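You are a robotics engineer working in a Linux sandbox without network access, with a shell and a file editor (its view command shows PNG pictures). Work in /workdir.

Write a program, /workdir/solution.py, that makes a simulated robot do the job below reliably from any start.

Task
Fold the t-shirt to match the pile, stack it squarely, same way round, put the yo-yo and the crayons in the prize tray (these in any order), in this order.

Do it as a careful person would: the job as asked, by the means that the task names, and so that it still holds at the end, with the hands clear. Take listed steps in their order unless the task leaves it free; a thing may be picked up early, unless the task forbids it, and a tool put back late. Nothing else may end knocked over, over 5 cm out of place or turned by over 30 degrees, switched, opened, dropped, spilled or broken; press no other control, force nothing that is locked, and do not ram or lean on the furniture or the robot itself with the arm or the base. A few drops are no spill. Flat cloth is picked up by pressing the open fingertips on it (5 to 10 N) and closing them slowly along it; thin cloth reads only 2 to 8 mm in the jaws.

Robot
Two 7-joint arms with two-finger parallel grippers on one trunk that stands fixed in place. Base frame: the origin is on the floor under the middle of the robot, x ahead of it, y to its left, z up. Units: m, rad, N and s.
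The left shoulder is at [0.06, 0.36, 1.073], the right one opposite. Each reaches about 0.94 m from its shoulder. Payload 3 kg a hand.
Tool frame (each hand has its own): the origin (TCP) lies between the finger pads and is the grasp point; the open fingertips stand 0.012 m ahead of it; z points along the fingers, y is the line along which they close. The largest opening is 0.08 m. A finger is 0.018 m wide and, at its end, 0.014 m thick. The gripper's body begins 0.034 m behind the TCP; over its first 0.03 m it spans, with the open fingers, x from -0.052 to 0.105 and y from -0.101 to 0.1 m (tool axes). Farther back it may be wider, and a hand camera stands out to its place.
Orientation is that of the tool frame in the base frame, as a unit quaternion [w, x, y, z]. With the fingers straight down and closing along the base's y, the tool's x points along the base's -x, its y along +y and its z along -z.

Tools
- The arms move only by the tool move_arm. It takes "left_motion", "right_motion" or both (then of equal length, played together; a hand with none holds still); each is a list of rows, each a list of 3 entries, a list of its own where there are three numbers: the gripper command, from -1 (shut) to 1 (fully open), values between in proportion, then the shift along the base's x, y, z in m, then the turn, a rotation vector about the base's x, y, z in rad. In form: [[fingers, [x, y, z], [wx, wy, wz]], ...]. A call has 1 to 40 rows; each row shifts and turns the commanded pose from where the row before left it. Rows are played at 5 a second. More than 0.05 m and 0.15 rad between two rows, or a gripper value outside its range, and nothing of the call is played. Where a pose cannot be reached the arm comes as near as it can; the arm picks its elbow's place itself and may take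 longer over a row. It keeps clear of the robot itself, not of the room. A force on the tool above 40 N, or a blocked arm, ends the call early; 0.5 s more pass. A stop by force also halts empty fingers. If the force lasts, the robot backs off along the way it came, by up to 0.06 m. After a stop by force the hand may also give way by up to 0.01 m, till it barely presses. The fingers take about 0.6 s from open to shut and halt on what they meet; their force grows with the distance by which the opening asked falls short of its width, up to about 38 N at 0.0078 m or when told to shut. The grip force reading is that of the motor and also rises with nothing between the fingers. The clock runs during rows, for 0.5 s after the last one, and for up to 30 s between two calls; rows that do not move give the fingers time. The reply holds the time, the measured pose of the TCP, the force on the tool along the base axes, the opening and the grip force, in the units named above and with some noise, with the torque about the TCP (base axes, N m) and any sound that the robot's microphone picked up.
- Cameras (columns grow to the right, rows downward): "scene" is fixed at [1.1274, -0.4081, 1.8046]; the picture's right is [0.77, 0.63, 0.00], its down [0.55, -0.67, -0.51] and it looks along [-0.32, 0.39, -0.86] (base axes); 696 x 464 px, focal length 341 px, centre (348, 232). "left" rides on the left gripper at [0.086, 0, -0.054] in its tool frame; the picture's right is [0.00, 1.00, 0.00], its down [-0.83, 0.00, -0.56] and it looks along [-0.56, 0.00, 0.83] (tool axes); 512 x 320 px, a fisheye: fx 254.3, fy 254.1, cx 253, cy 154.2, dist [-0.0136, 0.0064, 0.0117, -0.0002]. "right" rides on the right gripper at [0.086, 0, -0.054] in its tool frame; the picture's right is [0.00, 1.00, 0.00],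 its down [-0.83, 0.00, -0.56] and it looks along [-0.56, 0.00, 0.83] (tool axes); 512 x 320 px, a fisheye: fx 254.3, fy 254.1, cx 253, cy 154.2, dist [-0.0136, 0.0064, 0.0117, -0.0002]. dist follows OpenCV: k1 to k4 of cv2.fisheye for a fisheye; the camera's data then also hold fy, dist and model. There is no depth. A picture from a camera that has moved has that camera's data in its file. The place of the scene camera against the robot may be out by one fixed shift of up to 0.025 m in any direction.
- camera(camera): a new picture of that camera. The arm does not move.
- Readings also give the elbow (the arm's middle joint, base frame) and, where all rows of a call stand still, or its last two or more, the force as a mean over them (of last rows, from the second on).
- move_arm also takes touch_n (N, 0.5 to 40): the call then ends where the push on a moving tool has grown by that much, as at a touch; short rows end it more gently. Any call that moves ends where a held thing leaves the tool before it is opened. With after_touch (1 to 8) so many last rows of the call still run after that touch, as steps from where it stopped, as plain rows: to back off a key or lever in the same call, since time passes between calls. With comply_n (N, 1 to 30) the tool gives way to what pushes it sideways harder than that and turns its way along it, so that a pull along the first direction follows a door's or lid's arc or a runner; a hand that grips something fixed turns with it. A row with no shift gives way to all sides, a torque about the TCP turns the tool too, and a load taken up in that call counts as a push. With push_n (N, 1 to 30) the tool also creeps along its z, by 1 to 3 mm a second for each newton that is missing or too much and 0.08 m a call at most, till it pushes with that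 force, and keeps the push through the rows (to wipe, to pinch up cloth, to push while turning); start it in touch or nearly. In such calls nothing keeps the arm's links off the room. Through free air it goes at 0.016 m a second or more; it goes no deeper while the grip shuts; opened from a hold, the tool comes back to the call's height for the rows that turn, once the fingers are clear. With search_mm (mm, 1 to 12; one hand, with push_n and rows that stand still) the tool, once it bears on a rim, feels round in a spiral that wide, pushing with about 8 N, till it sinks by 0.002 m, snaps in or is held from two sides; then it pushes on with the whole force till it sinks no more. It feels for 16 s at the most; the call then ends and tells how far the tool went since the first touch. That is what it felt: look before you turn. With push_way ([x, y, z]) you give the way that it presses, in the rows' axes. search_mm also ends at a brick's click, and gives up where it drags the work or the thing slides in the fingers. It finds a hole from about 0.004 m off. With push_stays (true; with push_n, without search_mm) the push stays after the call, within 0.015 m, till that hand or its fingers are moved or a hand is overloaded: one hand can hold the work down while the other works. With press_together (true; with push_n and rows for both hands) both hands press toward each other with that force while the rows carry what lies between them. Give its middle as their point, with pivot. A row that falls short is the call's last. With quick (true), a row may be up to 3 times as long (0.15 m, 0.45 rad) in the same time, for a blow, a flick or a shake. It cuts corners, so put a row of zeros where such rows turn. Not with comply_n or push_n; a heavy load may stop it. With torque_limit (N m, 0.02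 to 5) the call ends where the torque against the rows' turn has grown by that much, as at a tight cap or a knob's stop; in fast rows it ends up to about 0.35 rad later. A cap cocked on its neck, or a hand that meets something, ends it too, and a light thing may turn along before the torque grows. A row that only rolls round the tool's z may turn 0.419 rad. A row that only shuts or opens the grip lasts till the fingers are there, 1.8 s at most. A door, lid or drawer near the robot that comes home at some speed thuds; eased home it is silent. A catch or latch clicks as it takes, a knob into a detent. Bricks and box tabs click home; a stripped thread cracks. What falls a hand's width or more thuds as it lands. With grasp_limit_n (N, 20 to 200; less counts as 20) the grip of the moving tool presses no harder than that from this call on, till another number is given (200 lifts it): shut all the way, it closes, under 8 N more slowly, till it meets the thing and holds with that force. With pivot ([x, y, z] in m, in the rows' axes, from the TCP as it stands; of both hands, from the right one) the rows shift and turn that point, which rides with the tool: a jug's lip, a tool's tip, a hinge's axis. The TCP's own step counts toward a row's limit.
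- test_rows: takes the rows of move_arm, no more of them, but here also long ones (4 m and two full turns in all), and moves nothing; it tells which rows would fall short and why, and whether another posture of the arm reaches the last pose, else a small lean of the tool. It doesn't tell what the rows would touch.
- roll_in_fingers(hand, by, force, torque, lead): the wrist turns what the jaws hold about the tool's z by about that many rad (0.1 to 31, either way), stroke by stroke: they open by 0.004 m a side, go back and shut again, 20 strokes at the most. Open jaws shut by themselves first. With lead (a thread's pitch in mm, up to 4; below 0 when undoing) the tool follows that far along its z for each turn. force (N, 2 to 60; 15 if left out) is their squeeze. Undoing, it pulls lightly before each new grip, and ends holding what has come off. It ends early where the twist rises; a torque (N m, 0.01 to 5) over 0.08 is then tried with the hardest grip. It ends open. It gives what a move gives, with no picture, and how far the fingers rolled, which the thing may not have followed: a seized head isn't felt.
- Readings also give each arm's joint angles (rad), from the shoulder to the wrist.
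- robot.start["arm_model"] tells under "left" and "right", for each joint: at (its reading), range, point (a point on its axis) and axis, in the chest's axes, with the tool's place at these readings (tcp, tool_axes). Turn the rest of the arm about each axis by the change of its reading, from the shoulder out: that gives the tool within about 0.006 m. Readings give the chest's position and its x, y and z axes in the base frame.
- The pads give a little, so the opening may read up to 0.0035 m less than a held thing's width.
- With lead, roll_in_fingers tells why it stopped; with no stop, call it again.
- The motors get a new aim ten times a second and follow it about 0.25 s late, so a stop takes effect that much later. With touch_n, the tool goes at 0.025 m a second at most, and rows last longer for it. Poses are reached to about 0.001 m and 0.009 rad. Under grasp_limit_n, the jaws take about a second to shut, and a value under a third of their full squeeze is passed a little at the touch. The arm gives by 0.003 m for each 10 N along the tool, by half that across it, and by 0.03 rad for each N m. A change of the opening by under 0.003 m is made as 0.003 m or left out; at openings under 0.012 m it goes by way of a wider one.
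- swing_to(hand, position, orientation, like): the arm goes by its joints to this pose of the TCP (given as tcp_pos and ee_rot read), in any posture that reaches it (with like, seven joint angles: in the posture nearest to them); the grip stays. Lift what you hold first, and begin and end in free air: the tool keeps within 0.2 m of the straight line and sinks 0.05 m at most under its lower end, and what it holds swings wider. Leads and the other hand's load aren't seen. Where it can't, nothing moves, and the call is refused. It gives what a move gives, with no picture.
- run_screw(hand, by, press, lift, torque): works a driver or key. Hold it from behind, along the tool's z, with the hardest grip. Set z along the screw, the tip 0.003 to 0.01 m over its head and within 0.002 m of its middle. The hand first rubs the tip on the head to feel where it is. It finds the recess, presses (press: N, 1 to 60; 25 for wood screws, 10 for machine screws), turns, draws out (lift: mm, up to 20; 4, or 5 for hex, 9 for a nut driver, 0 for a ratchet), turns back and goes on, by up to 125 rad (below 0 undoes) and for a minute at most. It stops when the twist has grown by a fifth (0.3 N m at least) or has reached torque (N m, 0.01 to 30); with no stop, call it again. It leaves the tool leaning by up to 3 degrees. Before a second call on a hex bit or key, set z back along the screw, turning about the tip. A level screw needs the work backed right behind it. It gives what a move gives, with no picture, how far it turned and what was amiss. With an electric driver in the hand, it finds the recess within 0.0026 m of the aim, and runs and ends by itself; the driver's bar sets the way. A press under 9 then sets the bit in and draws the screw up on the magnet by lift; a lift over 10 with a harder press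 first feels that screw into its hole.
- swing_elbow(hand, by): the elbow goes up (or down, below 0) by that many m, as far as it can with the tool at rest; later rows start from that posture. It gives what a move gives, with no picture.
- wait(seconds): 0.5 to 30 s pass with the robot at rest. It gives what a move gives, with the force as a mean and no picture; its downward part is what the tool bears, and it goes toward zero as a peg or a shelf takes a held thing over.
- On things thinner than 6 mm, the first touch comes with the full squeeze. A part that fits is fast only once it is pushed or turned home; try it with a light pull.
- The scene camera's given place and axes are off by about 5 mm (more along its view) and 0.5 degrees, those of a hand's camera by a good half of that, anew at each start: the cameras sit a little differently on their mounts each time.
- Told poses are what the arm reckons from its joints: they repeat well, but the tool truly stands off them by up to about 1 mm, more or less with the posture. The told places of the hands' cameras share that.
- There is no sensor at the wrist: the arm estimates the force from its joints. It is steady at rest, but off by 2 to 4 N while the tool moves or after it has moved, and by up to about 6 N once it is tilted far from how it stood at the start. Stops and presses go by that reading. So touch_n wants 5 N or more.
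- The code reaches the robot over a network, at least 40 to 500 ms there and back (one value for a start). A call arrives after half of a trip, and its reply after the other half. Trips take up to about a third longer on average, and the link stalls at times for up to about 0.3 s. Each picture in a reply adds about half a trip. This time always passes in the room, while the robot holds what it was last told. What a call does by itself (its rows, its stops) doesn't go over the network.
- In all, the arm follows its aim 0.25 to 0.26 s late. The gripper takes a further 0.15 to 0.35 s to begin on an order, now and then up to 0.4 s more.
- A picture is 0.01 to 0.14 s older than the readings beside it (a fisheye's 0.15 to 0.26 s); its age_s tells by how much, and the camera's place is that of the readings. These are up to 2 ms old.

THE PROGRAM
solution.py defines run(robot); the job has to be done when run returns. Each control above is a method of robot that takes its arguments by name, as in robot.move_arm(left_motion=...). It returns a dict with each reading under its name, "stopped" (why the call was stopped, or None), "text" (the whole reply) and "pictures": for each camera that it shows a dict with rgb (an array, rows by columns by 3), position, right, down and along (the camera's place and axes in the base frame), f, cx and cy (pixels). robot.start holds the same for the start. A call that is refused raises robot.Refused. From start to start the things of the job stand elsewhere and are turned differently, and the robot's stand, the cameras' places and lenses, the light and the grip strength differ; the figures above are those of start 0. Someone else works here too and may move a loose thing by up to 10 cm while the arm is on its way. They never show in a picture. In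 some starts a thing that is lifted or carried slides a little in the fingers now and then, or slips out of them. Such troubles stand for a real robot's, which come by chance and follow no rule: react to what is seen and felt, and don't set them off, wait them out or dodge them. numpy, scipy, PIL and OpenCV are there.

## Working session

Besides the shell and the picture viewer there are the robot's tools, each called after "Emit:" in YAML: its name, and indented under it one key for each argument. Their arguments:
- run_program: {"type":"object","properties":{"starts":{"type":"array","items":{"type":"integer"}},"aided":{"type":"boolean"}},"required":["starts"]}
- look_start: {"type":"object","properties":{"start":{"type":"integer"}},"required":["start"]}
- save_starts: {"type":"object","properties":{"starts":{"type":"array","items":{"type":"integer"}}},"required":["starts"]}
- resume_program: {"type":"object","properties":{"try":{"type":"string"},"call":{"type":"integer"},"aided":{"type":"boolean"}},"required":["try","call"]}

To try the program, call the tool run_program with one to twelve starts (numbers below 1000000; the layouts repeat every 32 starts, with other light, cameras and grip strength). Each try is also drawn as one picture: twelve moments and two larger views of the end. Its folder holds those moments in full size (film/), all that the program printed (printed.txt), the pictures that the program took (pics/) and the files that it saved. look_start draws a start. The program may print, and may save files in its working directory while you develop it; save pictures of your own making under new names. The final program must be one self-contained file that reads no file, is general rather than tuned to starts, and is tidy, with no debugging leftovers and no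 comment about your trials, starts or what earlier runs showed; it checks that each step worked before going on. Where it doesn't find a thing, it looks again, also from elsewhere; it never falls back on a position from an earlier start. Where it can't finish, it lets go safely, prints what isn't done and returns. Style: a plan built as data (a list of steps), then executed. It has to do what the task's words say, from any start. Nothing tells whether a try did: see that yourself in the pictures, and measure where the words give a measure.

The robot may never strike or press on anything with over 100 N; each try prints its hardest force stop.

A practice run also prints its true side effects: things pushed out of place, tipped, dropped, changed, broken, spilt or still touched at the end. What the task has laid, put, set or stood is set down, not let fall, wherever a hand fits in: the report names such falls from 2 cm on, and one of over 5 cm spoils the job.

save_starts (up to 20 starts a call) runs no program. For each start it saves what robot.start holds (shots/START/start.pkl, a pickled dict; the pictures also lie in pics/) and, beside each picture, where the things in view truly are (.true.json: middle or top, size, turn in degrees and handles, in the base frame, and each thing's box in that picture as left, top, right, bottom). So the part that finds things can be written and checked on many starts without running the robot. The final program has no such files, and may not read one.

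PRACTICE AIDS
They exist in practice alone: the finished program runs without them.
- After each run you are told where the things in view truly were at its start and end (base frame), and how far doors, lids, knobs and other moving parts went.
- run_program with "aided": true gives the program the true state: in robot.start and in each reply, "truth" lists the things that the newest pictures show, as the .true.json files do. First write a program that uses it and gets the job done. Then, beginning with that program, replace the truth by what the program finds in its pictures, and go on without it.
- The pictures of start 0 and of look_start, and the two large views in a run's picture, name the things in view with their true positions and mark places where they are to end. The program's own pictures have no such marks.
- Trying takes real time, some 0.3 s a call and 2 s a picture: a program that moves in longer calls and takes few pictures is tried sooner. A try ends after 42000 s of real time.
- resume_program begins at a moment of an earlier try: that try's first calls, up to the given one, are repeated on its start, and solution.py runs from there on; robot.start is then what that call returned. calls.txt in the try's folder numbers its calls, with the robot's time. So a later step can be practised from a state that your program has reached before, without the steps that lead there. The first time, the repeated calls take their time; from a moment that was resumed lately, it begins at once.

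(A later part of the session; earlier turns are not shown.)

```bash
cd /workdir; cat runs/048_start406/printed.txt; echo; cat runs/048_start406/log.txt | tail -80; python3 dev/fin.py 048
```

```text
Trouble: a move ended early (stopped in row 5 (left hand): the held thing left the tool; the commanded pose is now the measured one)
Trouble: a move ended early (stopped in row 12 (right hand): the held thing left the tool; the commanded pose is now the measured one)
Trouble: something is in the way of the yo-yo
Trouble: something is in the way of the yo-yo
Trouble: something is in the way of the yo-yo
Trouble: something is in the way of the yo-yo
Trouble: something is in the way of the yo-yo
Trouble: something is in the way of the yo-yo
Trouble: something is in the way of the yo-yo
Trouble: the yo-yo is not in the tray
Trouble: the yo-yo is not between the fingers
All done.

332 set_down   t=868.0 r=3704 r [ 0.74  -0.683  0.805  1.718 -0.012  0.103] F[-0.5, 0.4, -1.2] w52.9 q[-0.6  1.   0.2  1.1 -0.1  1.  -2.1]  
333 set_down   t=871.1 r=3708 r [ 0.74  -0.684  0.783  1.718 -0.012  0.103] F[0.3, 0.0, 1.9] w52.9 q[-0.6  1.1  0.2  1.1 -0.1  1.  -2.1] stopped in row 12 (right hand): the force on the tool changed by as mu 
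334 carry      t=875.1 r=3713 r [ 0.655 -0.565  0.823  2.096 -0.049  0.079] F[0.9, -0.4, -1.0] w52.9 q[-0.6  0.6  0.3  1.8 -0.2  0.8 -2.3]  
trouble something is in the way of the yo-yo
335 touch_down t=883.7 r=3724 r [ 0.654 -0.565  0.759  2.095 -0.048  0.081] F[0.3, -0.1, 1.5] w52.9 q[-0.6  0.8  0.3  1.8 -0.2  0.7 -2.3]  
336 touch_down t=885.1 r=3726 r [ 0.655 -0.565  0.759  2.095 -0.048  0.081] F[-0.1, 0.1, 0.3] w52.9 q[-0.6  0.8  0.3  1.8 -0.2  0.7 -2.3] stopped in row 2 (right hand): the force on the tool changed by as muc 
337 touch_down t=886.2 r=3728 r [ 0.655 -0.565  0.759  2.095 -0.049  0.084] F[-0.8, 0.2, 4.3] w52.9 q[-0.6  0.8  0.3  1.8 -0.2  0.7 -2.3]  
338 let_go     t=887.9 r=3730 r [ 0.655 -0.565  0.759  2.095 -0.048  0.081] F[0.1, 0.0, 0.2] w72.9 q[-0.6  0.8  0.3  1.8 -0.2  0.7 -2.3]  
339 let_go     t=889.1 r=3731 r [ 0.655 -0.565  0.806  2.095 -0.048  0.081] F[0.3, -0.7, -0.9] w72.9 q[-0.6  0.7  0.3  1.8 -0.2  0.7 -2.3]  
STEP see that both toys lie in the tray
340 travel     t=894.0 r=3735 l [ 0.42   0.58   1.25   0.002 -0.194  0.004] F[0.8, 2.3, -1.8] w49.7 q[-0.2 -0.3 -0.2  1.9 -0.2  1.7 -0.4] r [ 0.737 -0.624  0.994  0.002 -0.164  0.002] F[0.2, -0.5, 0.5] w79.9 q[-0.3  0.8 -0.1  1.1 -0.   1.4 -0.4]  
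341 p073_right
   found tray Box(centre=array([ 0.727, -0.655]), size=array([0.173, 0.121]), angle=np.float64(2.275290386015855))
342 travel     t=896.0 r=3737 l [ 0.42   0.58   1.25  -0.    -0.198 -0.006] F[0.9, 2.3, -1.3] w49.7 q[-0.2 -0.3 -0.2  1.9 -0.2  1.7 -0.4] r [ 0.707 -0.629  0.985  0.002 -0.289 -0.004] F[1.7, 0.0, -0.2] w79.9 q[-0.3  0.8 -0.1  1.1 -0.1  1.5 -0.4]  
343 p074_right
   found crayons Box(centre=array([ 0.753, -0.674]), size=array([0.096, 0.042]), angle=np.float64(0.44237425985315876))
344 travel     t=898.0 r=3739 l [ 0.42   0.58   1.25  -0.008 -0.206  0.001] F[0.7, 2.7, -0.6] w49.7 q[-0.2 -0.3 -0.2  1.9 -0.2  1.7 -0.5] r [ 0.749 -0.637  0.998 -0.004 -0.122  0.006] F[-0.8, -0.1, -0.3] w79.9 q[-0.3  0.8 -0.1  1.   0.   1.4 -0.4]  
345 p075_right
   found crayons Box(centre=array([ 0.754, -0.675]), size=array([0.094, 0.042]), angle=np.float64(0.44872333576044854))
346 travel     t=900.1 r=3741 l [ 0.42   0.58   1.25   0.002 -0.202  0.006] F[0.6, 1.8, -0.4] w49.7 q[-0.2 -0.3 -0.2  1.9 -0.2  1.7 -0.4] r [ 0.716 -0.565  0.981  0.002 -0.368 -0.   ] F[1.0, 0.1, -0.2] w79.9 q[-0.2  0.8 -0.1  1.1 -0.1  1.6 -0.3]  
347 p076_right
   found yo-yo Box(centre=array([ 0.655, -0.565]), size=array([0.05, 0.05]), angle=np.float64(1.5707963267948966))
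trouble the yo-yo is not in the tray
STEP put the crayons in the tray
348 travel     t=902.1 r=3743 l [ 0.42   0.58   1.25  -0.002 -0.196 -0.004] F[-0.9, 1.5, -2.1] w49.7 q[-0.2 -0.3 -0.2  1.9 -0.2  1.7 -0.4] r [ 0.736 -0.626  0.995  0.002 -0.164 -0.004] F[1.0, -0.3, 0.0] w79.9 q[-0.3  0.8 -0.1  1.1 -0.   1.4 -0.4]  
349 p077_right
   found tray Box(centre=array([ 0.728, -0.655]), size=array([0.174, 0.121]), angle=np.float64(2.2794226133422493))
350 travel     t=903.9 r=3745 l [ 0.42   0.58   1.25  -0.    -0.196 -0.004] F[-1.7, 1.4, -1.5] w49.7 q[-0.2 -0.3 -0.2  1.9 -0.2  1.7 -0.4] r [ 0.75  -0.636  0.998 -0.004 -0.116  0.   ] F[0.7, -0.6, -0.2] w79.9 q[-0.3  0.8 -0.1  1.   0.   1.4 -0.4]  
351 p078_right
   found crayons Box(centre=array([ 0.754, -0.675]), size=array([0.094, 0.042]), angle=np.float64(0.4475199864218963))
STEP put the yo-yo in the tray
352 travel     t=905.7 r=3747 l [ 0.42   0.58   1.25   0.002 -0.202  0.006] F[-2.3, 2.5, -2.2] w49.7 q[-0.2 -0.3 -0.2  1.9 -0.2  1.7 -0.4] r [ 0.736 -0.626  0.995  0.006 -0.158  0.002] F[0.8, 0.1, 0.2] w79.9 q[-0.3  0.8 -0.1  1.1 -0.   1.4 -0.4]  
353 p079_right
   found tray Box(centre=array([ 0.728, -0.655]), size=array([0.174, 0.122]), angle=np.float64(2.276364505462511))
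354 travel     t=907.7 r=3749 l [ 0.42   0.581  1.251  0.    -0.196 -0.004] F[-1.9, 1.1, -1.7] w49.7 q[-0.2 -0.3 -0.2  1.9 -0.2  1.7 -0.4] r [ 0.716 -0.565  0.981 -0.004 -0.374  0.001] F[1.2, -0.7, -0.8] w79.9 q[-0.2  0.8 -0.1  1.  -0.1  1.6 -0.3]  
355 p080_right
   found yo-yo Box(centre=array([ 0.656, -0.565]), size=array([0.052, 0.05 ]), angle=np.float64(3.141592653589793))
plan (np.float64(0.007678536887910415), 'right', array([ 0.656, -0.565,  0.76 , -0.   ,  0.1  , -0.   ]), array([ 0.705, -0.63 ,  0.764, -1.432,  0.014, -0.099]))
carry yo-yo right [ 0.656 -0.565  0.76  -0.     0.1   -0.   ] [ 0.705 -0.63   0.764 -1.432  0.014 -0.099]
356 travel     t=911.6 r=3754 l [ 0.42   0.58   1.25   0.002 -0.206 -0.002] F[-1.4, 0.6, -0.3] w49.7 q[-0.2 -0.3 -0.2  1.9 -0.2  1.7 -0.4] r [ 0.65  -0.565  0.819 -0.002  0.106  0.002] F[0.2, -0.9, 0.3] w79.9 q[-0.3  0.6 -0.   2.   0.1  0.5 -0.4]  
357 carry      t=914.6 r=3756 r [ 0.654 -0.565  0.784 -0.002  0.102 -0.01 ] F[-0.4, 0.5, 2.5] w79.9 q[-0.3  0.7 -0.   2.   0.1  0.4 -0.4] stopped in row 12 (right hand): the force on the tool changed by as mu 
358 p081_right
   between 196 0
trouble the yo-yo is not between the fingers
STEP put the yo-yo in the tray
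359 travel     t=917.3 r=3759 l [ 0.42   0.58   1.25   0.002 -0.206 -0.002] F[-1.1, 0.8, 0.8] w49.7 q[-0.2 -0.3 -0.2  1.9 -0.2  1.7 -0.4] r [ 0.736 -0.626  0.994  0.    -0.166  0.012] F[1.0, -0.1, 0.5] w79.9 q[-0.3  0.8 -0.1  1.1 -0.   1.4 -0.4]  
360 p082_right
   found tray Box(centre=array([ 0.728, -0.656]), size=array([0.174, 0.121]), angle=np.float64(2.279422546763222))
361 travel     t=919.4 r=3761 l [ 0.42   0.58   1.251  0.002 -0.196  0.004] F[-0.8, 2.3, 1.0] w49.7 q[-0.2 -0.3 -0.2  1.9 -0.2  1.7 -0.4] r [ 0.718 -0.565  0.981 -0.002 -0.368 -0.004] F[0.3, -0.1, -0.7] w79.9 q[-0.2  0.8 -0.1  1.  -0.1  1.6 -0.3]  
362 p083_right
   found yo-yo Box(centre=array([ 0.655, -0.565]), size=array([0.05, 0.05]), angle=np.float64(1.5707963267948966))
plan (np.float64(0.008914442487253765), 'right', array([ 0.655, -0.565,  0.76 ,  2.356,  0.   , -0.   ]), array([ 0.705, -0.63 ,  0.764,  1.718,  0.   , -0.   ]))
carry yo-yo right [ 0.655 -0.565  0.76   2.356  0.    -0.   ] [ 0.705 -0.63   0.764  1.718  0.    -0.   ]
363 travel     t=926.0 r=3768 l [ 0.42   0.58   1.251  0.002 -0.196  0.004] F[-1.3, 2.1, -1.4] w49.7 q[-0.2 -0.3 -0.2  1.9 -0.2  1.7 -0.4] r [ 0.654 -0.565  0.819  2.36   0.003  0.001] F[-0.5, 1.0, 0.0] w79.9 q[-0.6  0.6  0.3  1.9 -0.3  0.7 -2.5]  
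364 carry      t=929.7 r=3771 r [ 0.654 -0.565  0.759  2.36   0.003  0.001] F[1.0, -0.2, 0.3] w79.9 q[-0.6  0.8  0.3  1.9 -0.3  0.6 -2.5]  
365 p084_right
   between 169 0
366 carry      t=932.0 r=3774 r [ 0.654 -0.565  0.759  2.36   0.003  0.001] F[1.0, -0.1, 0.3] w53.7 q[-0.6  0.8  0.3  1.9 -0.3  0.6 -2.5]  
367 carry      t=936.0 r=3779 r [ 0.705 -0.628  0.806  1.718 -0.01  -0.002] F[0.2, -0.6, -0.1] w53.7 q[-0.5  0.8  0.2  1.6 -0.2  0.8 -2. ]  
368 set_down   t=940.3 r=3784 r [ 0.706 -0.631  0.763  1.708  0.003  0.   ] F[0.9, -0.4, 3.3] w53.7 q[-0.5  0.9  0.2  1.5 -0.2  0.7 -2. ]  
369 carry      t=941.3 r=3785 r [ 0.706 -0.631  0.762  1.708  0.003  0.   ] F[0.9, -0.3, -0.5] w63.7 q[-0.5  0.9  0.2  1.5 -0.2  0.7 -2. ]  
370 carry      t=942.7 r=3786 r [ 0.705 -0.632  0.825  1.708  0.003  0.   ] F[-0.2, -0.1, -0.2] w63.7 q[-0.5  0.8  0.2  1.6 -0.2  0.8 -2. ]  
371 travel     t=947.0 r=3790 l [ 0.42   0.58   1.251 -0.    -0.198 -0.004] F[-1.8, 2.3, -2.0] w49.7 q[-0.2 -0.3 -0.2  1.9 -0.2  1.7 -0.4] r [ 0.737 -0.625  0.995  0.004 -0.16  -0.004] F[0.6, 0.3, -0.2] w79.9 q[-0.3  0.8 -0.1  1.1  0.   1.4 -0.4]  
372 p085_right
   found tray Box(centre=array([ 0.728, -0.656]), size=array([0.172, 0.121]), angle=np.float64(2.276364505462511))
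373 travel     t=948.8 r=3792 l [ 0.42   0.58   1.25   0.    -0.198 -0.004] F[0.3, 2.1, -2.5] w49.7 q[-0.2 -0.3 -0.2  1.9 -0.2  1.7 -0.4] r [ 0.726 -0.608  0.992  0.006 -0.208 -0.003] F[2.1, -0.9, -0.5] w79.9 q[-0.3  0.7 -0.1  1.1  0.   1.5 -0.4]  
374 p086_right
   found yo-yo Box(centre=array([ 0.706, -0.63 ]), size=array([0.052, 0.05 ]), angle=np.float64(3.141592653589793))
STEP see that both toys lie in the tray
375 travel     t=950.5 r=3794 l [ 0.421  0.58   1.25  -0.008 -0.208  0.001] F[-1.4, 2.5, -1.4] w49.7 q[-0.2 -0.3 -0.2  1.9 -0.2  1.7 -0.4] r [ 0.738 -0.627  0.994 -0.004 -0.164  0.002] F[1.1, -0.5, -1.1] w79.9 q[-0.3  0.8 -0.1  1.1  0.   1.4 -0.4]  
376 p087_right
   found tray Box(centre=array([ 0.728, -0.656]), size=array([0.172, 0.121]), angle=np.float64(2.276995408324751))
377 travel     t=952.3 r=3796 l [ 0.42   0.58   1.25   0.002 -0.196  0.004] F[-1.0, 1.8, -1.5] w49.7 q[-0.2 -0.3 -0.2  1.9 -0.2  1.7 -0.4] r [ 0.75  -0.637  0.998 -0.004 -0.118  0.002] F[1.1, -0.3, -1.4] w79.9 q[-0.3  0.8 -0.1  1.   0.   1.4 -0.4]  
378 p088_right
   found crayons Box(centre=array([ 0.754, -0.675]), size=array([0.095, 0.042]), angle=np.float64(0.46364759064071176))
379 travel     t=954.0 r=3798 l [ 0.42   0.58   1.25   0.    -0.198 -0.004] F[-0.5, 1.7, -1.7] w49.7 q[-0.2 -0.3 -0.2  1.9 -0.2  1.7 -0.4] r [ 0.727 -0.608  0.991  0.004 -0.202  0.002] F[-0.3, -0.3, -0.9] w79.9 q[-0.3  0.7 -0.1  1.1  0.   1.4 -0.4]  
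380 p089_right
   found yo-yo Box(centre=array([ 0.706, -0.63 ]), size=array([0.052, 0.05 ]), angle=np.float64(3.141592653589793))
STEP take the hands away
381 travel     t=957.7 r=3801 l [ 0.419  0.58   1.25   0.    -0.198 -0.004] F[-1.1, 1.9, -1.9] w49.7 q[-0.2 -0.3 -0.2  1.9 -0.2  1.7 -0.4] r [ 0.42  -0.58   1.25  -0.004 -0.206 -0.004] F[1.1, 0.1, -1.1] w79.9 q[-0.3 -0.3 -0.2  1.9 -0.1  1.7 -0.5]  
```

View /workdir/tmp/m.png

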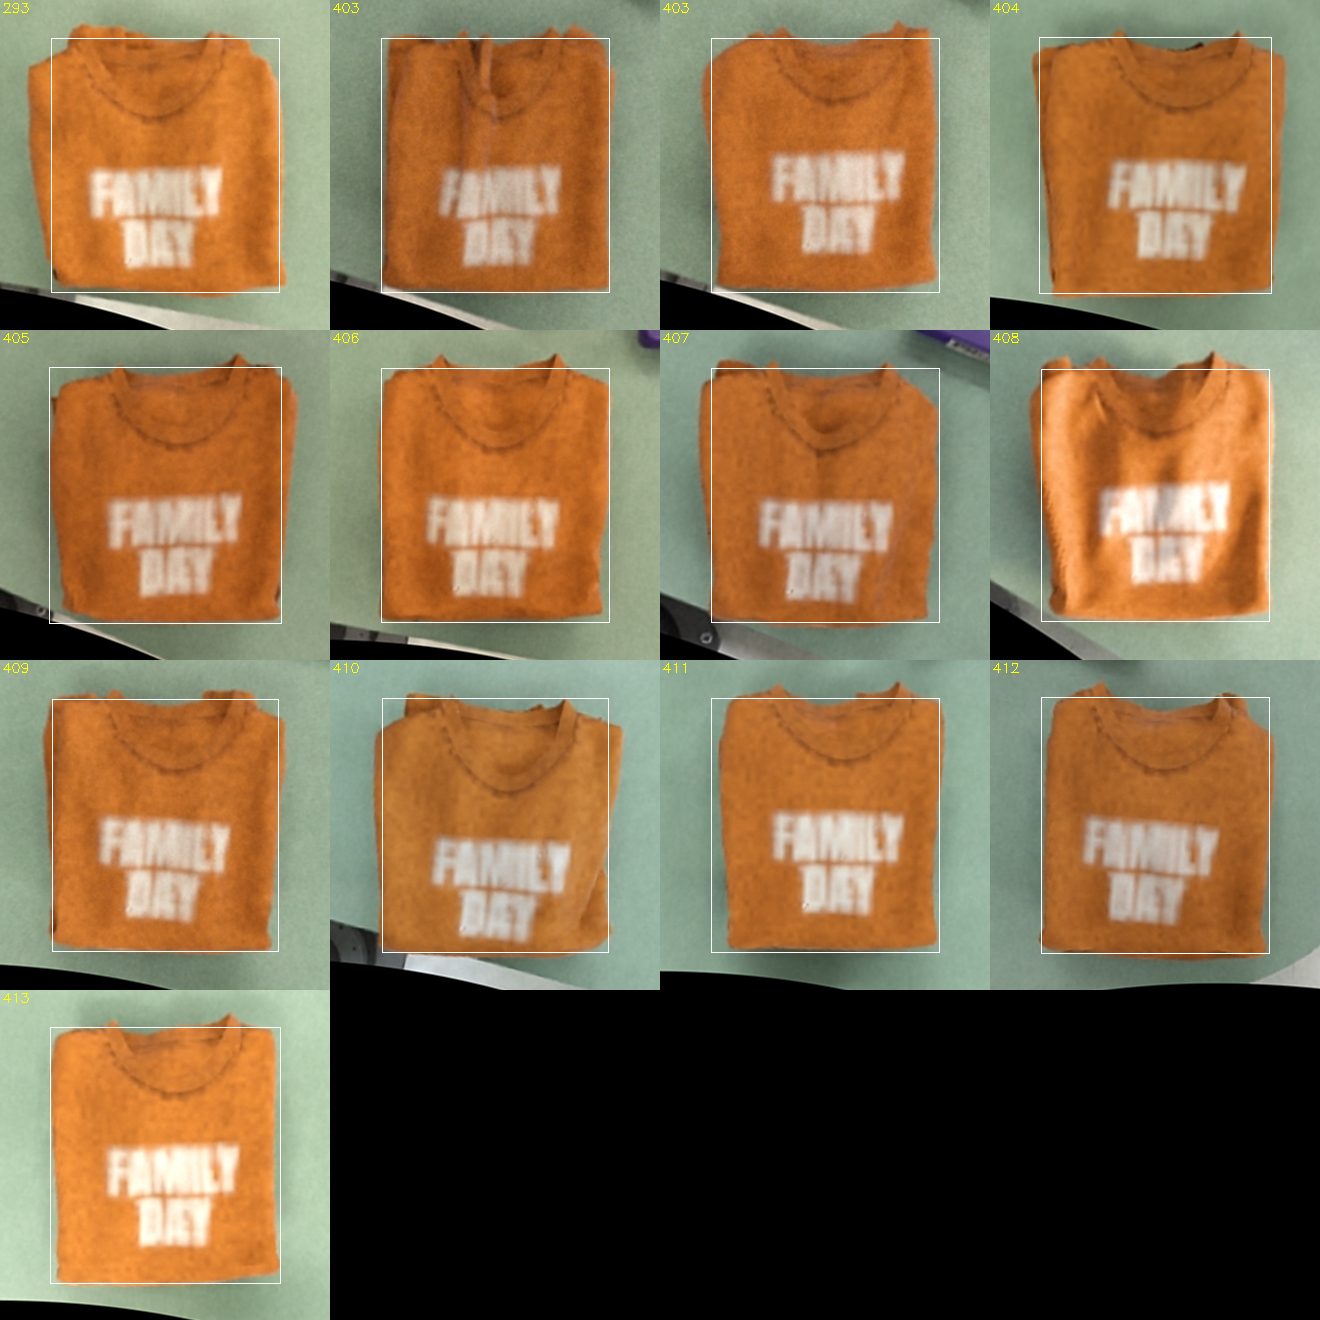

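```bash
cd /workdir; grep -n "STEP\|trouble\|found\|^plan\|^carry\|set_down\|draw_" runs/048_start406/log.txt | cut -c1-200 | sed -n 1,150p; ls runs/048_start406
```

```text
1:STEP find the things on the table
10:STEP feel the height of the table
16:STEP measure the pile
25:STEP choose where to spread the shirt
26:STEP move the toys out of the way
29:   found crayons Box(centre=array([0.678, 0.257]), size=array([0.096, 0.044]), angle=np.float64(1.8925468662621194))
31:carry crayons left [ 0.678  0.257  0.76  -1.249  0.126 -0.379] [ 0.66   0.3    0.76  -0.604  0.329 -0.227]
38:trouble a move ended early (stopped in row 5 (left hand): the held thing left the tool; the commanded pose is now the measured one)
43:   found crayons Box(centre=array([0.679, 0.257]), size=array([0.096, 0.045]), angle=np.float64(1.9074711544318963))
46:   found yo-yo Box(centre=array([0.604, 0.04 ]), size=array([0.05 , 0.047]), angle=np.float64(1.5707963267948966))
47:STEP move the toys out of the way
50:   found crayons Box(centre=array([0.679, 0.257]), size=array([0.096, 0.044]), angle=np.float64(1.905533138817132))
52:carry crayons left [ 0.679  0.257  0.76  -1.236  0.131 -0.378] [ 0.66   0.3    0.76  -0.604  0.329 -0.227]
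59: 38 set_down   t=91.8 r=126 l [ 0.66   0.3    0.759 -0.605  0.331 -0.221] F[-0.8, 1.2, 1.6] w39.7 q[-0.2  0.7  0.3  2.1  0.7 -0.  -1.2]  
64:   found yo-yo Box(centre=array([0.605, 0.04 ]), size=array([0.05, 0.05]), angle=np.float64(1.5707963267948966))
66:carry yo-yo right [ 0.605  0.04   0.76   1.309 -0.    -0.   ] [ 0.64  -0.42   0.76   1.309 -0.    -0.   ]
73: 48 set_down   t=123.3 r=175 r [ 0.639 -0.419  0.759  1.31   0.002 -0.003] F[-0.3, -0.4, 2.0] w53.7 q[-0.2  0.6  0.1  2.1 -0.2  0.4 -1.3]  
78:   found crayons Box(centre=array([0.66 , 0.299]), size=array([0.096, 0.044]), angle=np.float64(2.55359012071789))
82:   found crayons Box(centre=array([0.66, 0.3 ]), size=array([0.096, 0.044]), angle=np.float64(2.55359012071789))
84:STEP lay the shirt flat
88:draw_out right [0.332 0.065] 0.0036916718835739225 [ 0.43  -0.345] 4.701936472580292
114:plan_lay ('right', 'left') 0.013698146051196907 [ 0.475 -0.24 ] -1.7312488345992945 [-0.987  0.16 ]
130:STEP fold its sides under
154:STEP see that they are even
158:STEP slide the pile to where both hands reach it
175:STEP fold the shirt in half onto the pile
183:STEP see that it lies neatly
189:STEP bring the tray within reach
192:   found tray Box(centre=array([ 0.66 , -0.607]), size=array([0.172, 0.121]), angle=np.float64(1.7063240537144326))
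193:STEP slide the pile back
203:STEP put the crayons in the tray
206:   found tray Box(centre=array([ 0.66 , -0.607]), size=array([0.173, 0.122]), angle=np.float64(1.7126933946131422))
209:   found crayons Box(centre=array([0.661, 0.3  ]), size=array([0.096, 0.044]), angle=np.float64(2.55359012071789))
210:plan (np.float64(0.008746276621444955), 'left', array([ 0.661,  0.3  ,  0.76 , -0.588, -0.   ,  0.   ]), array([ 0.52 , -0.26 ,  0.76 , -0.549, -0.   ,  0.   ]))
211:carry crayons left [ 0.661  0.3    0.76  -0.588 -0.     0.   ] [ 0.52  -0.26   0.76  -0.549 -0.     0.   ]
218:156 set_down   t=408.0 r=2233 l [ 0.519 -0.26   0.759 -0.545 -0.004  0.001] F[0.8, 1.7, 1.8] w39.7 q[ 0.8  1.2  0.3  1.  -0.3  1.   0.5]  
223:   found tray Box(centre=array([ 0.66 , -0.607]), size=array([0.172, 0.122]), angle=np.float64(1.7126933779683855))
226:   found crayons Box(centre=array([ 0.519, -0.26 ]), size=array([0.094, 0.042]), angle=np.float64(2.582993349944155))
227:plan (np.float64(0.04842112043226186), 'right', array([ 0.519, -0.26 ,  0.76 , -0.559, -0.   ,  0.   ]), array([ 0.665, -0.64 ,  0.764, -0.205, -0.   ,  0.   ]))
228:carry crayons right [ 0.519 -0.26   0.76  -0.559 -0.     0.   ] [ 0.665 -0.64   0.764 -0.205 -0.     0.   ]
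235:168 set_down   t=441.7 r=2272 r [ 0.665 -0.641  0.766 -0.202  0.002  0.002] F[1.3, 1.0, -0.5] w39.4 q[-0.5  0.8  0.1  1.7 -0.1  0.6 -0.2] stopped in row 18 (right hand): the force on the tool chan
240:   found tray Box(centre=array([ 0.66 , -0.607]), size=array([0.172, 0.122]), angle=np.float64(1.7126933779683855))
243:   found crayons Box(centre=array([ 0.664, -0.64 ]), size=array([0.099, 0.041]), angle=np.float64(2.9441971562223026))
244:STEP put the yo-yo in the tray
247:   found tray Box(centre=array([ 0.66 , -0.607]), size=array([0.172, 0.122]), angle=np.float64(1.7126933946131422))
250:   found yo-yo Box(centre=array([ 0.639, -0.417]), size=array([0.05 , 0.048]), angle=np.float64(1.5707963267948966))
251:plan (np.float64(0.009474173228803777), 'right', array([ 0.639, -0.417,  0.76 ,  2.618,  0.   , -0.   ]), array([ 0.655, -0.565,  0.764,  1.745,  0.   , -0.   ]))
252:carry yo-yo right [ 0.639 -0.417  0.76   2.618  0.    -0.   ] [ 0.655 -0.565  0.764  1.745  0.    -0.   ]
259:trouble a move ended early (stopped in row 12 (right hand): the held thing left the tool; the commanded pose is now the measured one)
264:STEP put the yo-yo in the tray
267:   found tray Box(centre=array([ 0.66 , -0.607]), size=array([0.174, 0.122]), angle=np.float64(1.7126933779683855))
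270:   found yo-yo Box(centre=array([ 0.64 , -0.496]), size=array([0.053, 0.05 ]), angle=np.float64(1.5707963267948966))
273:   found yo-yo Box(centre=array([ 0.642, -0.496]), size=array([0.05 , 0.047]), angle=np.float64(3.141592653589793))
274:plan (np.float64(0.011332617653186692), 'right', array([ 0.642, -0.496,  0.76 , -0.   , -0.2  ,  0.   ]), array([ 0.655, -0.575,  0.764, -1.556, -0.003,  0.2  ]))
275:carry yo-yo right [ 0.642 -0.496  0.76  -0.    -0.2    0.   ] [ 0.655 -0.575  0.764 -1.556 -0.003  0.2  ]
282:199 set_down   t=508.6 r=2464 r [ 0.655 -0.576  0.793 -1.552 -0.027  0.198] F[1.7, 1.2, 2.9] w56.7 q[-0.3  0.7 -0.1  1.8  0.4  0.8  0.9] stopped in row 9 (right hand): the force on the tool change
283:200 set_down   t=509.9 r=2486 r [ 0.662 -0.58   0.804 -1.561  0.012  0.203] F[0.1, 0.8, -0.5] w56.7 q[-0.3  0.7 -0.1  1.8  0.4  0.8  0.9]  
284:201 set_down   t=511.9 r=2513 r [ 0.663 -0.581  0.796 -1.561 -0.005  0.197] F[1.8, -0.8, 3.4] w56.7 q[-0.3  0.7 -0.1  1.8  0.4  0.8  0.9] stopped in row 7 (right hand): the force on the tool chang
285:202 set_down   t=513.3 r=2529 r [ 0.649 -0.582  0.804 -1.549  0.012  0.201] F[0.3, 1.4, -0.9] w56.7 q[-0.3  0.7 -0.1  1.8  0.4  0.8  0.9]  
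286:203 set_down   t=515.3 r=2563 r [ 0.65  -0.583  0.797 -1.554 -0.004  0.195] F[0.4, 0.4, 2.7] w56.7 q[-0.3  0.7 -0.1  1.8  0.4  0.8  0.9] stopped in row 7 (right hand): the force on the tool change
288:trouble something is in the way of the yo-yo
293:STEP put the yo-yo in the tray
296:   found tray Box(centre=array([ 0.65 , -0.609]), size=array([0.172, 0.12 ]), angle=np.float64(1.5707963267948966))
299:   found yo-yo Box(centre=array([ 0.642, -0.494]), size=array([0.05 , 0.047]), angle=np.float64(3.141592653589793))
300:plan (np.float64(0.011368780905900756), 'right', array([ 0.642, -0.494,  0.76 ,  0.   , -0.2  , -0.   ]), array([ 0.65 , -0.565,  0.764, -1.566, -0.001,  0.2  ]))
301:carry yo-yo right [ 0.642 -0.494  0.76   0.    -0.2   -0.   ] [ 0.65  -0.565  0.764 -1.566 -0.001  0.2  ]
308:218 set_down   t=561.3 r=2743 r [ 0.651 -0.566  0.797 -1.559 -0.007  0.195] F[1.1, -0.9, 0.3] w55.9 q[-0.2  0.7 -0.2  1.8  0.4  0.8  0.9] stopped in row 7 (right hand): the force on the tool chang
309:219 set_down   t=562.7 r=2756 r [ 0.657 -0.572  0.803 -1.569  0.007  0.205] F[-0.4, 0.1, -2.4] w55.9 q[-0.2  0.7 -0.2  1.8  0.4  0.8  0.9]  
310:220 set_down   t=564.9 r=2782 r [ 0.657 -0.572  0.794 -1.569 -0.019  0.203] F[2.2, -0.8, 1.8] w55.9 q[-0.2  0.7 -0.2  1.8  0.4  0.8  0.9] stopped in row 8 (right hand): the force on the tool chang
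311:221 set_down   t=566.3 r=2797 r [ 0.642 -0.571  0.804 -1.564  0.016  0.198] F[1.9, -0.4, -1.5] w55.9 q[-0.2  0.6 -0.2  1.9  0.4  0.7  0.9]  
312:222 set_down   t=568.2 r=2817 r [ 0.643 -0.572  0.798 -1.567  0.001  0.2  ] F[0.4, 0.0, 1.0] w55.9 q[-0.2  0.7 -0.2  1.9  0.4  0.7  0.9] stopped in row 6 (right hand): the force on the tool change
314:trouble something is in the way of the yo-yo
320:STEP put the yo-yo in the tray
323:   found tray Box(centre=array([ 0.65 , -0.606]), size=array([0.172, 0.12 ]), angle=np.float64(1.5707963267948966))
326:   found yo-yo Box(centre=array([ 0.642, -0.492]), size=array([0.05, 0.05]), angle=np.float64(1.5707963267948966))
327:plan (np.float64(0.012462684554137399), 'right', array([ 0.642, -0.492,  0.76 , -0.   , -0.2  ,  0.   ]), array([ 0.65 , -0.58 ,  0.764, -1.562, -0.002,  0.2  ]))
328:carry yo-yo right [ 0.642 -0.492  0.76  -0.    -0.2    0.   ] [ 0.65  -0.58   0.764 -1.562 -0.002  0.2  ]
335:238 set_down   t=614.8 r=2961 r [ 0.651 -0.58   0.792 -1.565 -0.025  0.203] F[0.6, -0.9, 4.0] w56.2 q[-0.2  0.7 -0.2  1.8  0.4  0.8  0.9] stopped in row 10 (right hand): the force on the tool chan
336:239 set_down   t=616.0 r=2974 r [ 0.655 -0.587  0.803 -1.564  0.013  0.196] F[-0.5, 0.7, -1.6] w55.9 q[-0.2  0.7 -0.2  1.8  0.4  0.8  0.9]  
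337:240 set_down   t=618.7 r=3001 r [ 0.657 -0.587  0.792 -1.567 -0.009  0.198] F[2.6, -0.5, 4.1] w56.4 q[-0.2  0.7 -0.2  1.8  0.4  0.8  0.9] stopped in row 9 (right hand): the force on the tool chang
338:241 set_down   t=620.1 r=3017 r [ 0.642 -0.587  0.803 -1.561  0.015  0.194] F[-0.1, 0.2, -0.4] w55.9 q[-0.2  0.7 -0.2  1.8  0.4  0.8  0.8]  
339:242 set_down   t=622.1 r=3041 r [ 0.643 -0.587  0.796 -1.564 -0.002  0.194] F[0.6, -0.2, 3.7] w55.9 q[-0.2  0.7 -0.2  1.8  0.4  0.8  0.9] stopped in row 7 (right hand): the force on the tool chang
341:trouble something is in the way of the yo-yo
346:STEP put the yo-yo in the tray
349:   found tray Box(centre=array([ 0.65 , -0.608]), size=array([0.17, 0.12]), angle=np.float64(1.5707963267948966))
352:   found yo-yo Box(centre=array([ 0.642, -0.491]), size=array([0.05 , 0.047]), angle=np.float64(3.141592653589793))
353:plan (np.float64(0.011377908170515804), 'right', array([ 0.642, -0.491,  0.76 ,  0.   , -0.2  , -0.   ]), array([ 0.65 , -0.57 ,  0.764, -1.562, -0.002,  0.2  ]))
354:carry yo-yo right [ 0.642 -0.491  0.76   0.    -0.2   -0.   ] [ 0.65  -0.57   0.764 -1.562 -0.002  0.2  ]
361:257 set_down   t=667.5 r=3198 r [ 0.65  -0.57   0.795 -1.567 -0.017  0.195] F[-0.1, -0.1, 0.7] w55.9 q[-0.2  0.7 -0.2  1.8  0.4  0.8  0.9] stopped in row 8 (right hand): the force on the tool chan
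362:258 set_down   t=668.8 r=3210 r [ 0.656 -0.577  0.804 -1.561  0.01   0.207] F[-0.6, 0.5, -0.9] w55.9 q[-0.2  0.7 -0.2  1.8  0.5  0.8  0.9]  
363:259 set_down   t=671.4 r=3242 r [ 0.657 -0.578  0.791 -1.567 -0.016  0.2  ] F[2.8, -1.1, 4.4] w56.4 q[-0.2  0.7 -0.2  1.8  0.4  0.8  0.9] stopped in row 10 (right hand): the force on the tool chan
364:260 set_down   t=672.8 r=3257 r [ 0.642 -0.577  0.803 -1.558  0.013  0.198] F[0.2, -0.5, 1.5] w55.9 q[-0.2  0.7 -0.2  1.9  0.5  0.8  0.8]  
365:261 set_down   t=675.0 r=3286 r [ 0.643 -0.577  0.795 -1.561 -0.005  0.2  ] F[0.1, 0.0, 3.5] w55.9 q[-0.2  0.7 -0.2  1.8  0.5  0.8  0.8] stopped in row 8 (right hand): the force on the tool change
367:trouble something is in the way of the yo-yo
372:STEP put the yo-yo in the tray
375:   found tray Box(centre=array([ 0.65, -0.6 ]), size=array([0.17, 0.12]), angle=np.float64(1.5707963267948966))
378:   found yo-yo Box(centre=array([ 0.642, -0.487]), size=array([0.05, 0.05]), angle=np.float64(1.5707963267948966))
379:plan (np.float64(0.012556464584620343), 'right', array([ 0.642, -0.487,  0.76 ,  0.   , -0.2  , -0.   ]), array([ 0.65 , -0.575,  0.764, -1.555, -0.003,  0.2  ]))
380:carry yo-yo right [ 0.642 -0.487  0.76   0.    -0.2   -0.   ] [ 0.65  -0.575  0.764 -1.555 -0.003  0.2  ]
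387:276 set_down   t=720.2 r=3421 r [ 0.651 -0.575  0.792 -1.558 -0.024  0.204] F[-0.3, 1.1, 2.6] w56.4 q[-0.2  0.7 -0.2  1.8  0.4  0.8  0.9] stopped in row 10 (right hand): the force on the tool chan
388:277 set_down   t=721.5 r=3435 r [ 0.655 -0.582  0.804 -1.555  0.015  0.196] F[0.8, 0.4, 0.3] w55.9 q[-0.2  0.7 -0.2  1.8  0.5  0.8  0.8]  
389:278 set_down   t=724.3 r=3468 r [ 0.657 -0.582  0.789 -1.561 -0.019  0.197] F[2.3, 1.5, 3.7] w56.7 q[-0.2  0.7 -0.2  1.8  0.4  0.8  0.9] stopped in row 11 (right hand): the force on the tool chang
390:279 set_down   t=726.2 r=3493 r [ 0.642 -0.581  0.803 -1.552  0.012  0.198] F[1.2, 0.6, -0.1] w55.9 q[-0.2  0.7 -0.2  1.8  0.5  0.8  0.8]  
391:280 set_down   t=728.5 r=3516 r [ 0.643 -0.582  0.794 -1.552 -0.003  0.203] F[3.0, -0.4, 4.4] w56.4 q[-0.2  0.7 -0.2  1.8  0.5  0.8  0.8] stopped in row 8 (right hand): the force on the tool chang
393:trouble something is in the way of the yo-yo
397:STEP put the yo-yo in the tray
400:   found tray Box(centre=array([ 0.65 , -0.598]), size=array([0.17, 0.12]), angle=np.float64(1.5707963267948966))
403:   found yo-yo Box(centre=array([ 0.642, -0.486]), size=array([0.05 , 0.047]), angle=np.float64(3.141592653589793))
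404:plan (np.float64(0.011120063505950663), 'right', array([ 0.642, -0.486,  0.76 ,  0.262, -0.29 , -0.078]), array([ 0.655, -0.57 ,  0.764,  0.702, -0.229, -0.194]))
405:carry yo-yo right [ 0.642 -0.486  0.76   0.262 -0.29  -0.078] [ 0.655 -0.57   0.764  0.702 -0.229 -0.194]
412:294 set_down   t=772.0 r=3598 r [ 0.654 -0.57   0.762  0.704 -0.229 -0.197] F[0.6, -0.8, -1.5] w57.0 q[-0.2  0.8 -0.   1.7 -0.3  0.8 -0.8]  
419:   found tray Box(centre=array([ 0.725, -0.654]), size=array([0.173, 0.12 ]), angle=np.float64(2.2794226133422493))
422:   found tray Box(centre=array([ 0.726, -0.654]), size=array([0.174, 0.121]), angle=np.float64(2.279422546763222))
425:   found yo-yo Box(centre=array([ 0.655, -0.567]), size=array([0.053, 0.049]), angle=np.float64(0.27829963483349424))
426:plan (np.float64(0.016029706336625787), 'right', array([ 0.655, -0.567,  0.76 ,  2.094, -0.1  ,  0.173]), array([ 0.75 , -0.655,  0.764,  0.368,  0.187,  0.072]))
427:carry yo-yo right [ 0.655 -0.567  0.76   2.094 -0.1    0.173] [ 0.75  -0.655  0.764  0.368  0.187  0.072]
434:310 set_down   t=806.9 r=3635 r [ 0.751 -0.655  0.784  0.364  0.186  0.071] F[-0.1, -0.3, 1.0] w52.9 q[-0.4  1.  -0.   1.4  0.2  0.7 -1. ] stopped in row 13 (right hand): the force on the tool cha
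435:311 set_down   t=808.4 r=3637 r [ 0.739 -0.654  0.805  0.364  0.186  0.071] F[0.3, -0.1, -0.8] w52.9 q[-0.4  0.9 -0.   1.5  0.2  0.7 -1. ]  
436:312 set_down   t=811.5 r=3640 r [ 0.74  -0.654  0.784  0.374  0.186  0.072] F[-0.3, 0.4, -0.4] w52.9 q[-0.4  0.9 -0.   1.5  0.2  0.6 -1. ] stopped in row 12 (right hand): the force on the tool cha
437:313 set_down   t=812.9 r=3642 r [ 0.75  -0.645  0.805  0.376  0.184  0.072] F[-1.0, -0.1, 0.3] w52.9 q[-0.4  0.9 -0.   1.4  0.2  0.7 -1. ]  
438:314 set_down   t=816.2 r=3647 r [ 0.752 -0.645  0.784  0.364  0.186  0.071] F[-0.2, -0.1, 0.2] w52.9 q[-0.4  0.9 -0.   1.4  0.2  0.6 -0.9] stopped in row 13 (right hand): the force on the tool cha
440:trouble something is in the way of the yo-yo
445:STEP put the yo-yo in the tray
448:   found tray Box(centre=array([ 0.726, -0.655]), size=array([0.175, 0.121]), angle=np.float64(2.275290386015855))
451:   found yo-yo Box(centre=array([ 0.655, -0.565]), size=array([0.05, 0.05]), angle=np.float64(1.5707963267948966))
452:plan (np.float64(0.01099308924159528), 'right', array([ 0.655, -0.565,  0.76 ,  2.094, -0.05 ,  0.087]), array([ 0.75 , -0.685,  0.764,  1.718, -0.015,  0.099]))
453:carry yo-yo right [ 0.655 -0.565  0.76   2.094 -0.05   0.087] [ 0.75  -0.685  0.764  1.718 -0.015  0.099]
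460:329 set_down   t=861.9 r=3696 r [ 0.75  -0.685  0.783  1.718 -0.013  0.104] F[-0.1, 1.3, 0.8] w52.9 q[-0.6  1.1  0.2  1.  -0.1  1.  -2.1] stopped in row 11 (right hand): the force on the tool chan
461:330 set_down   t=863.4 r=3698 r [ 0.751 -0.675  0.805  1.72  -0.017  0.097] F[0.4, 0.5, -1.7] w52.9 q[-0.6  1.1  0.2  1.1 -0.1  1.1 -2.1]  
462:331 set_down   t=866.6 r=3702 r [ 0.751 -0.676  0.783  1.72  -0.014  0.097] F[-0.5, 0.7, 0.5] w52.9 q[-0.6  1.1  0.2  1.1 -0.1  1.  -2.1] stopped in row 13 (right hand): the force on the tool chan
463:332 set_down   t=868.0 r=3704 r [ 0.74  -0.683  0.805  1.718 -0.012  0.103] F[-0.5, 0.4, -1.2] w52.9 q[-0.6  1.   0.2  1.1 -0.1  1.  -2.1]  
464:333 set_down   t=871.1 r=3708 r [ 0.74  -0.684  0.783  1.718 -0.012  0.103] F[0.3, 0.0, 1.9] w52.9 q[-0.6  1.1  0.2  1.1 -0.1  1.  -2.1] stopped in row 12 (right hand): the force on the tool chang
466:trouble something is in the way of the yo-yo
472:STEP see that both toys lie in the tray
475:   found tray Box(centre=array([ 0.727, -0.655]), size=array([0.173, 0.121]), angle=np.float64(2.275290386015855))
478:   found crayons Box(centre=array([ 0.753, -0.674]), size=array([0.096, 0.042]), angle=np.float64(0.44237425985315876))
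481:   found crayons Box(centre=array([ 0.754, -0.675]), size=array([0.094, 0.042]), angle=np.float64(0.44872333576044854))
484:   found yo-yo Box(centre=array([ 0.655, -0.565]), size=array([0.05, 0.05]), angle=np.float64(1.5707963267948966))
485:trouble the yo-yo is not in the tray
486:STEP put the crayons in the tray
489:   found tray Box(centre=array([ 0.728, -0.655]), size=array([0.174, 0.121]), angle=np.float64(2.2794226133422493))
492:   found crayons Box(centre=array([ 0.754, -0.675]), size=array([0.094, 0.042]), angle=np.float64(0.4475199864218963))
493:STEP put the yo-yo in the tray
496:   found tray Box(centre=array([ 0.728, -0.655]), size=array([0.174, 0.122]), angle=np.float64(2.276364505462511))
499:   found yo-yo Box(centre=array([ 0.656, -0.565]), size=array([0.052, 0.05 ]), angle=np.float64(3.141592653589793))
500:plan (np.float64(0.007678536887910415), 'right', array([ 0.656, -0.565,  0.76 , -0.   ,  0.1  , -0.   ]), array([ 0.705, -0.63 ,  0.764, -1.432,  0.014, -0.099]))
501:carry yo-yo right [ 0.656 -0.565  0.76  -0.     0.1   -0.   ] [ 0.705 -0.63   0.764 -1.432  0.014 -0.099]
506:trouble the yo-yo is not between the fingers
507:STEP put the yo-yo in the tray
510:   found tray Box(centre=array([ 0.728, -0.656]), size=array([0.174, 0.121]), angle=np.float64(2.279422546763222))
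calls.txt
film
film.png
log.txt
o005.png
o006.png
o008.png
o009.png
o010.png
o012.png
o014.png
o015.png
o016.png
o018.png
o020.png
o022.png
o024.png
o026.png
o027.png
o028.png
o030.png
o032.png
o033.png
o035.png
o036.png
o038.png
o039.png
o041.png
o042.png
o043.png
o044.png
o046.png
o047.png
o048.png
o050.png
o051.png
o053.png
o054.png
o056.png
o057.png
o059.png
o060.png
o062.png
o063.png
o066.png
o067.png
o068.png
o070.png
o071.png
o073.png
o074.png
o075.png
o076.png
o077.png
o078.png
o079.png
o080.png
o082.png
o083.png
o085.png
o086.png
o087.png
o088.png
o089.png
p001_left.pkl
p001_left.png
p002_right.pkl
p002_right.png
p003_left.pkl
p003_left.png
p004_right.pkl
p004_right.png
p005_right.pkl
p005_right.png
p006_left.pkl
p006_left.png
p007_left.pkl
p007_left.png
p008_left.pkl
p008_left.png
p009_left.pkl
p009_left.png
p010_left.pkl
p010_left.png
p011_left.pkl
p011_left.png
p012_left.pkl
p012_left.png
p013_right.pkl
p013_right.png
p014_left.pkl
p014_left.png
p015_left.pkl
p015_left.png
p016_left.pkl
p016_left.png
p018_left.pkl
p018_left.png
p020_right.pkl
p020_right.png
p022_right.pkl
p022_right.png
p024_right.pkl
p024_right.png
p026_right.pkl
p026_right.png
p027_right.pkl
p027_right.png
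p028_right.pkl
p028_right.png
p030_right.pkl
p030_right.png
p032_right.pkl
p032_right.png
p033_right.pkl
p033_right.png
p035_right.pkl
p035_right.png
p036_left.pkl
p036_left.png
p037_left.pkl
p037_left.png
p038_right.pkl
p038_right.png
p039_right.pkl
p039_right.png
p040_right.pkl
p040_right.png
p041_right.pkl
p041_right.png
p042_right.pkl
p042_right.png
p043_right.pkl
p043_right.png
p044_right.pkl
p044_right.png
p045_right.pkl
p045_right.png
p046_right.pkl
p046_right.png
p047_right.pkl
p047_right.png
p048_right.pkl
p048_right.png
p049_right.pkl
p049_right.png
p050_right.pkl
p050_right.png
p051_right.pkl
p051_right.png
p052_right.pkl
p052_right.png
p053_right.pkl
p053_right.png
p054_right.pkl
p054_right.png
p055_right.pkl
p055_right.png
p056_right.pkl
p056_right.png
p057_right.pkl
p057_right.png
p058_right.pkl
p058_right.png
p059_right.pkl
p059_right.png
p060_right.pkl
p060_right.png
p061_right.pkl
p061_right.png
p062_right.pkl
p062_right.png
p063_right.pkl
p063_right.png
p064_right.pkl
p064_right.png
p065_right.pkl
p065_right.png
p066_right.pkl
p066_right.png
p067_right.pkl
p067_right.png
p068_right.pkl
p068_right.png
p069_right.pkl
p069_right.png
p070_right.pkl
p070_right.png
p071_right.pkl
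p071_right.png
p072_right.pkl
p072_right.png
p073_right.pkl
p073_right.png
p074_right.pkl
p074_right.png
p075_right.pkl
p075_right.png
p076_right.pkl
p076_right.png
p077_right.pkl
p077_right.png
p078_right.pkl
p078_right.png
p079_right.pkl
p079_right.png
p080_right.pkl
p080_right.png
p081_right.pkl
p081_right.png
p082_right.pkl
p082_right.png
p083_right.pkl
p083_right.png
p084_right.pkl
p084_right.png
p085_right.pkl
p085_right.png
p086_right.pkl
p086_right.png
p087_right.pkl
p087_right.png
p088_right.pkl
p088_right.png
p089_right.pkl
p089_right.png
pics
printed.txt
s017.png
s019.png
s021.png
s023.png
s025.png
s029.png
s031.png
s034.png
solution.py
```

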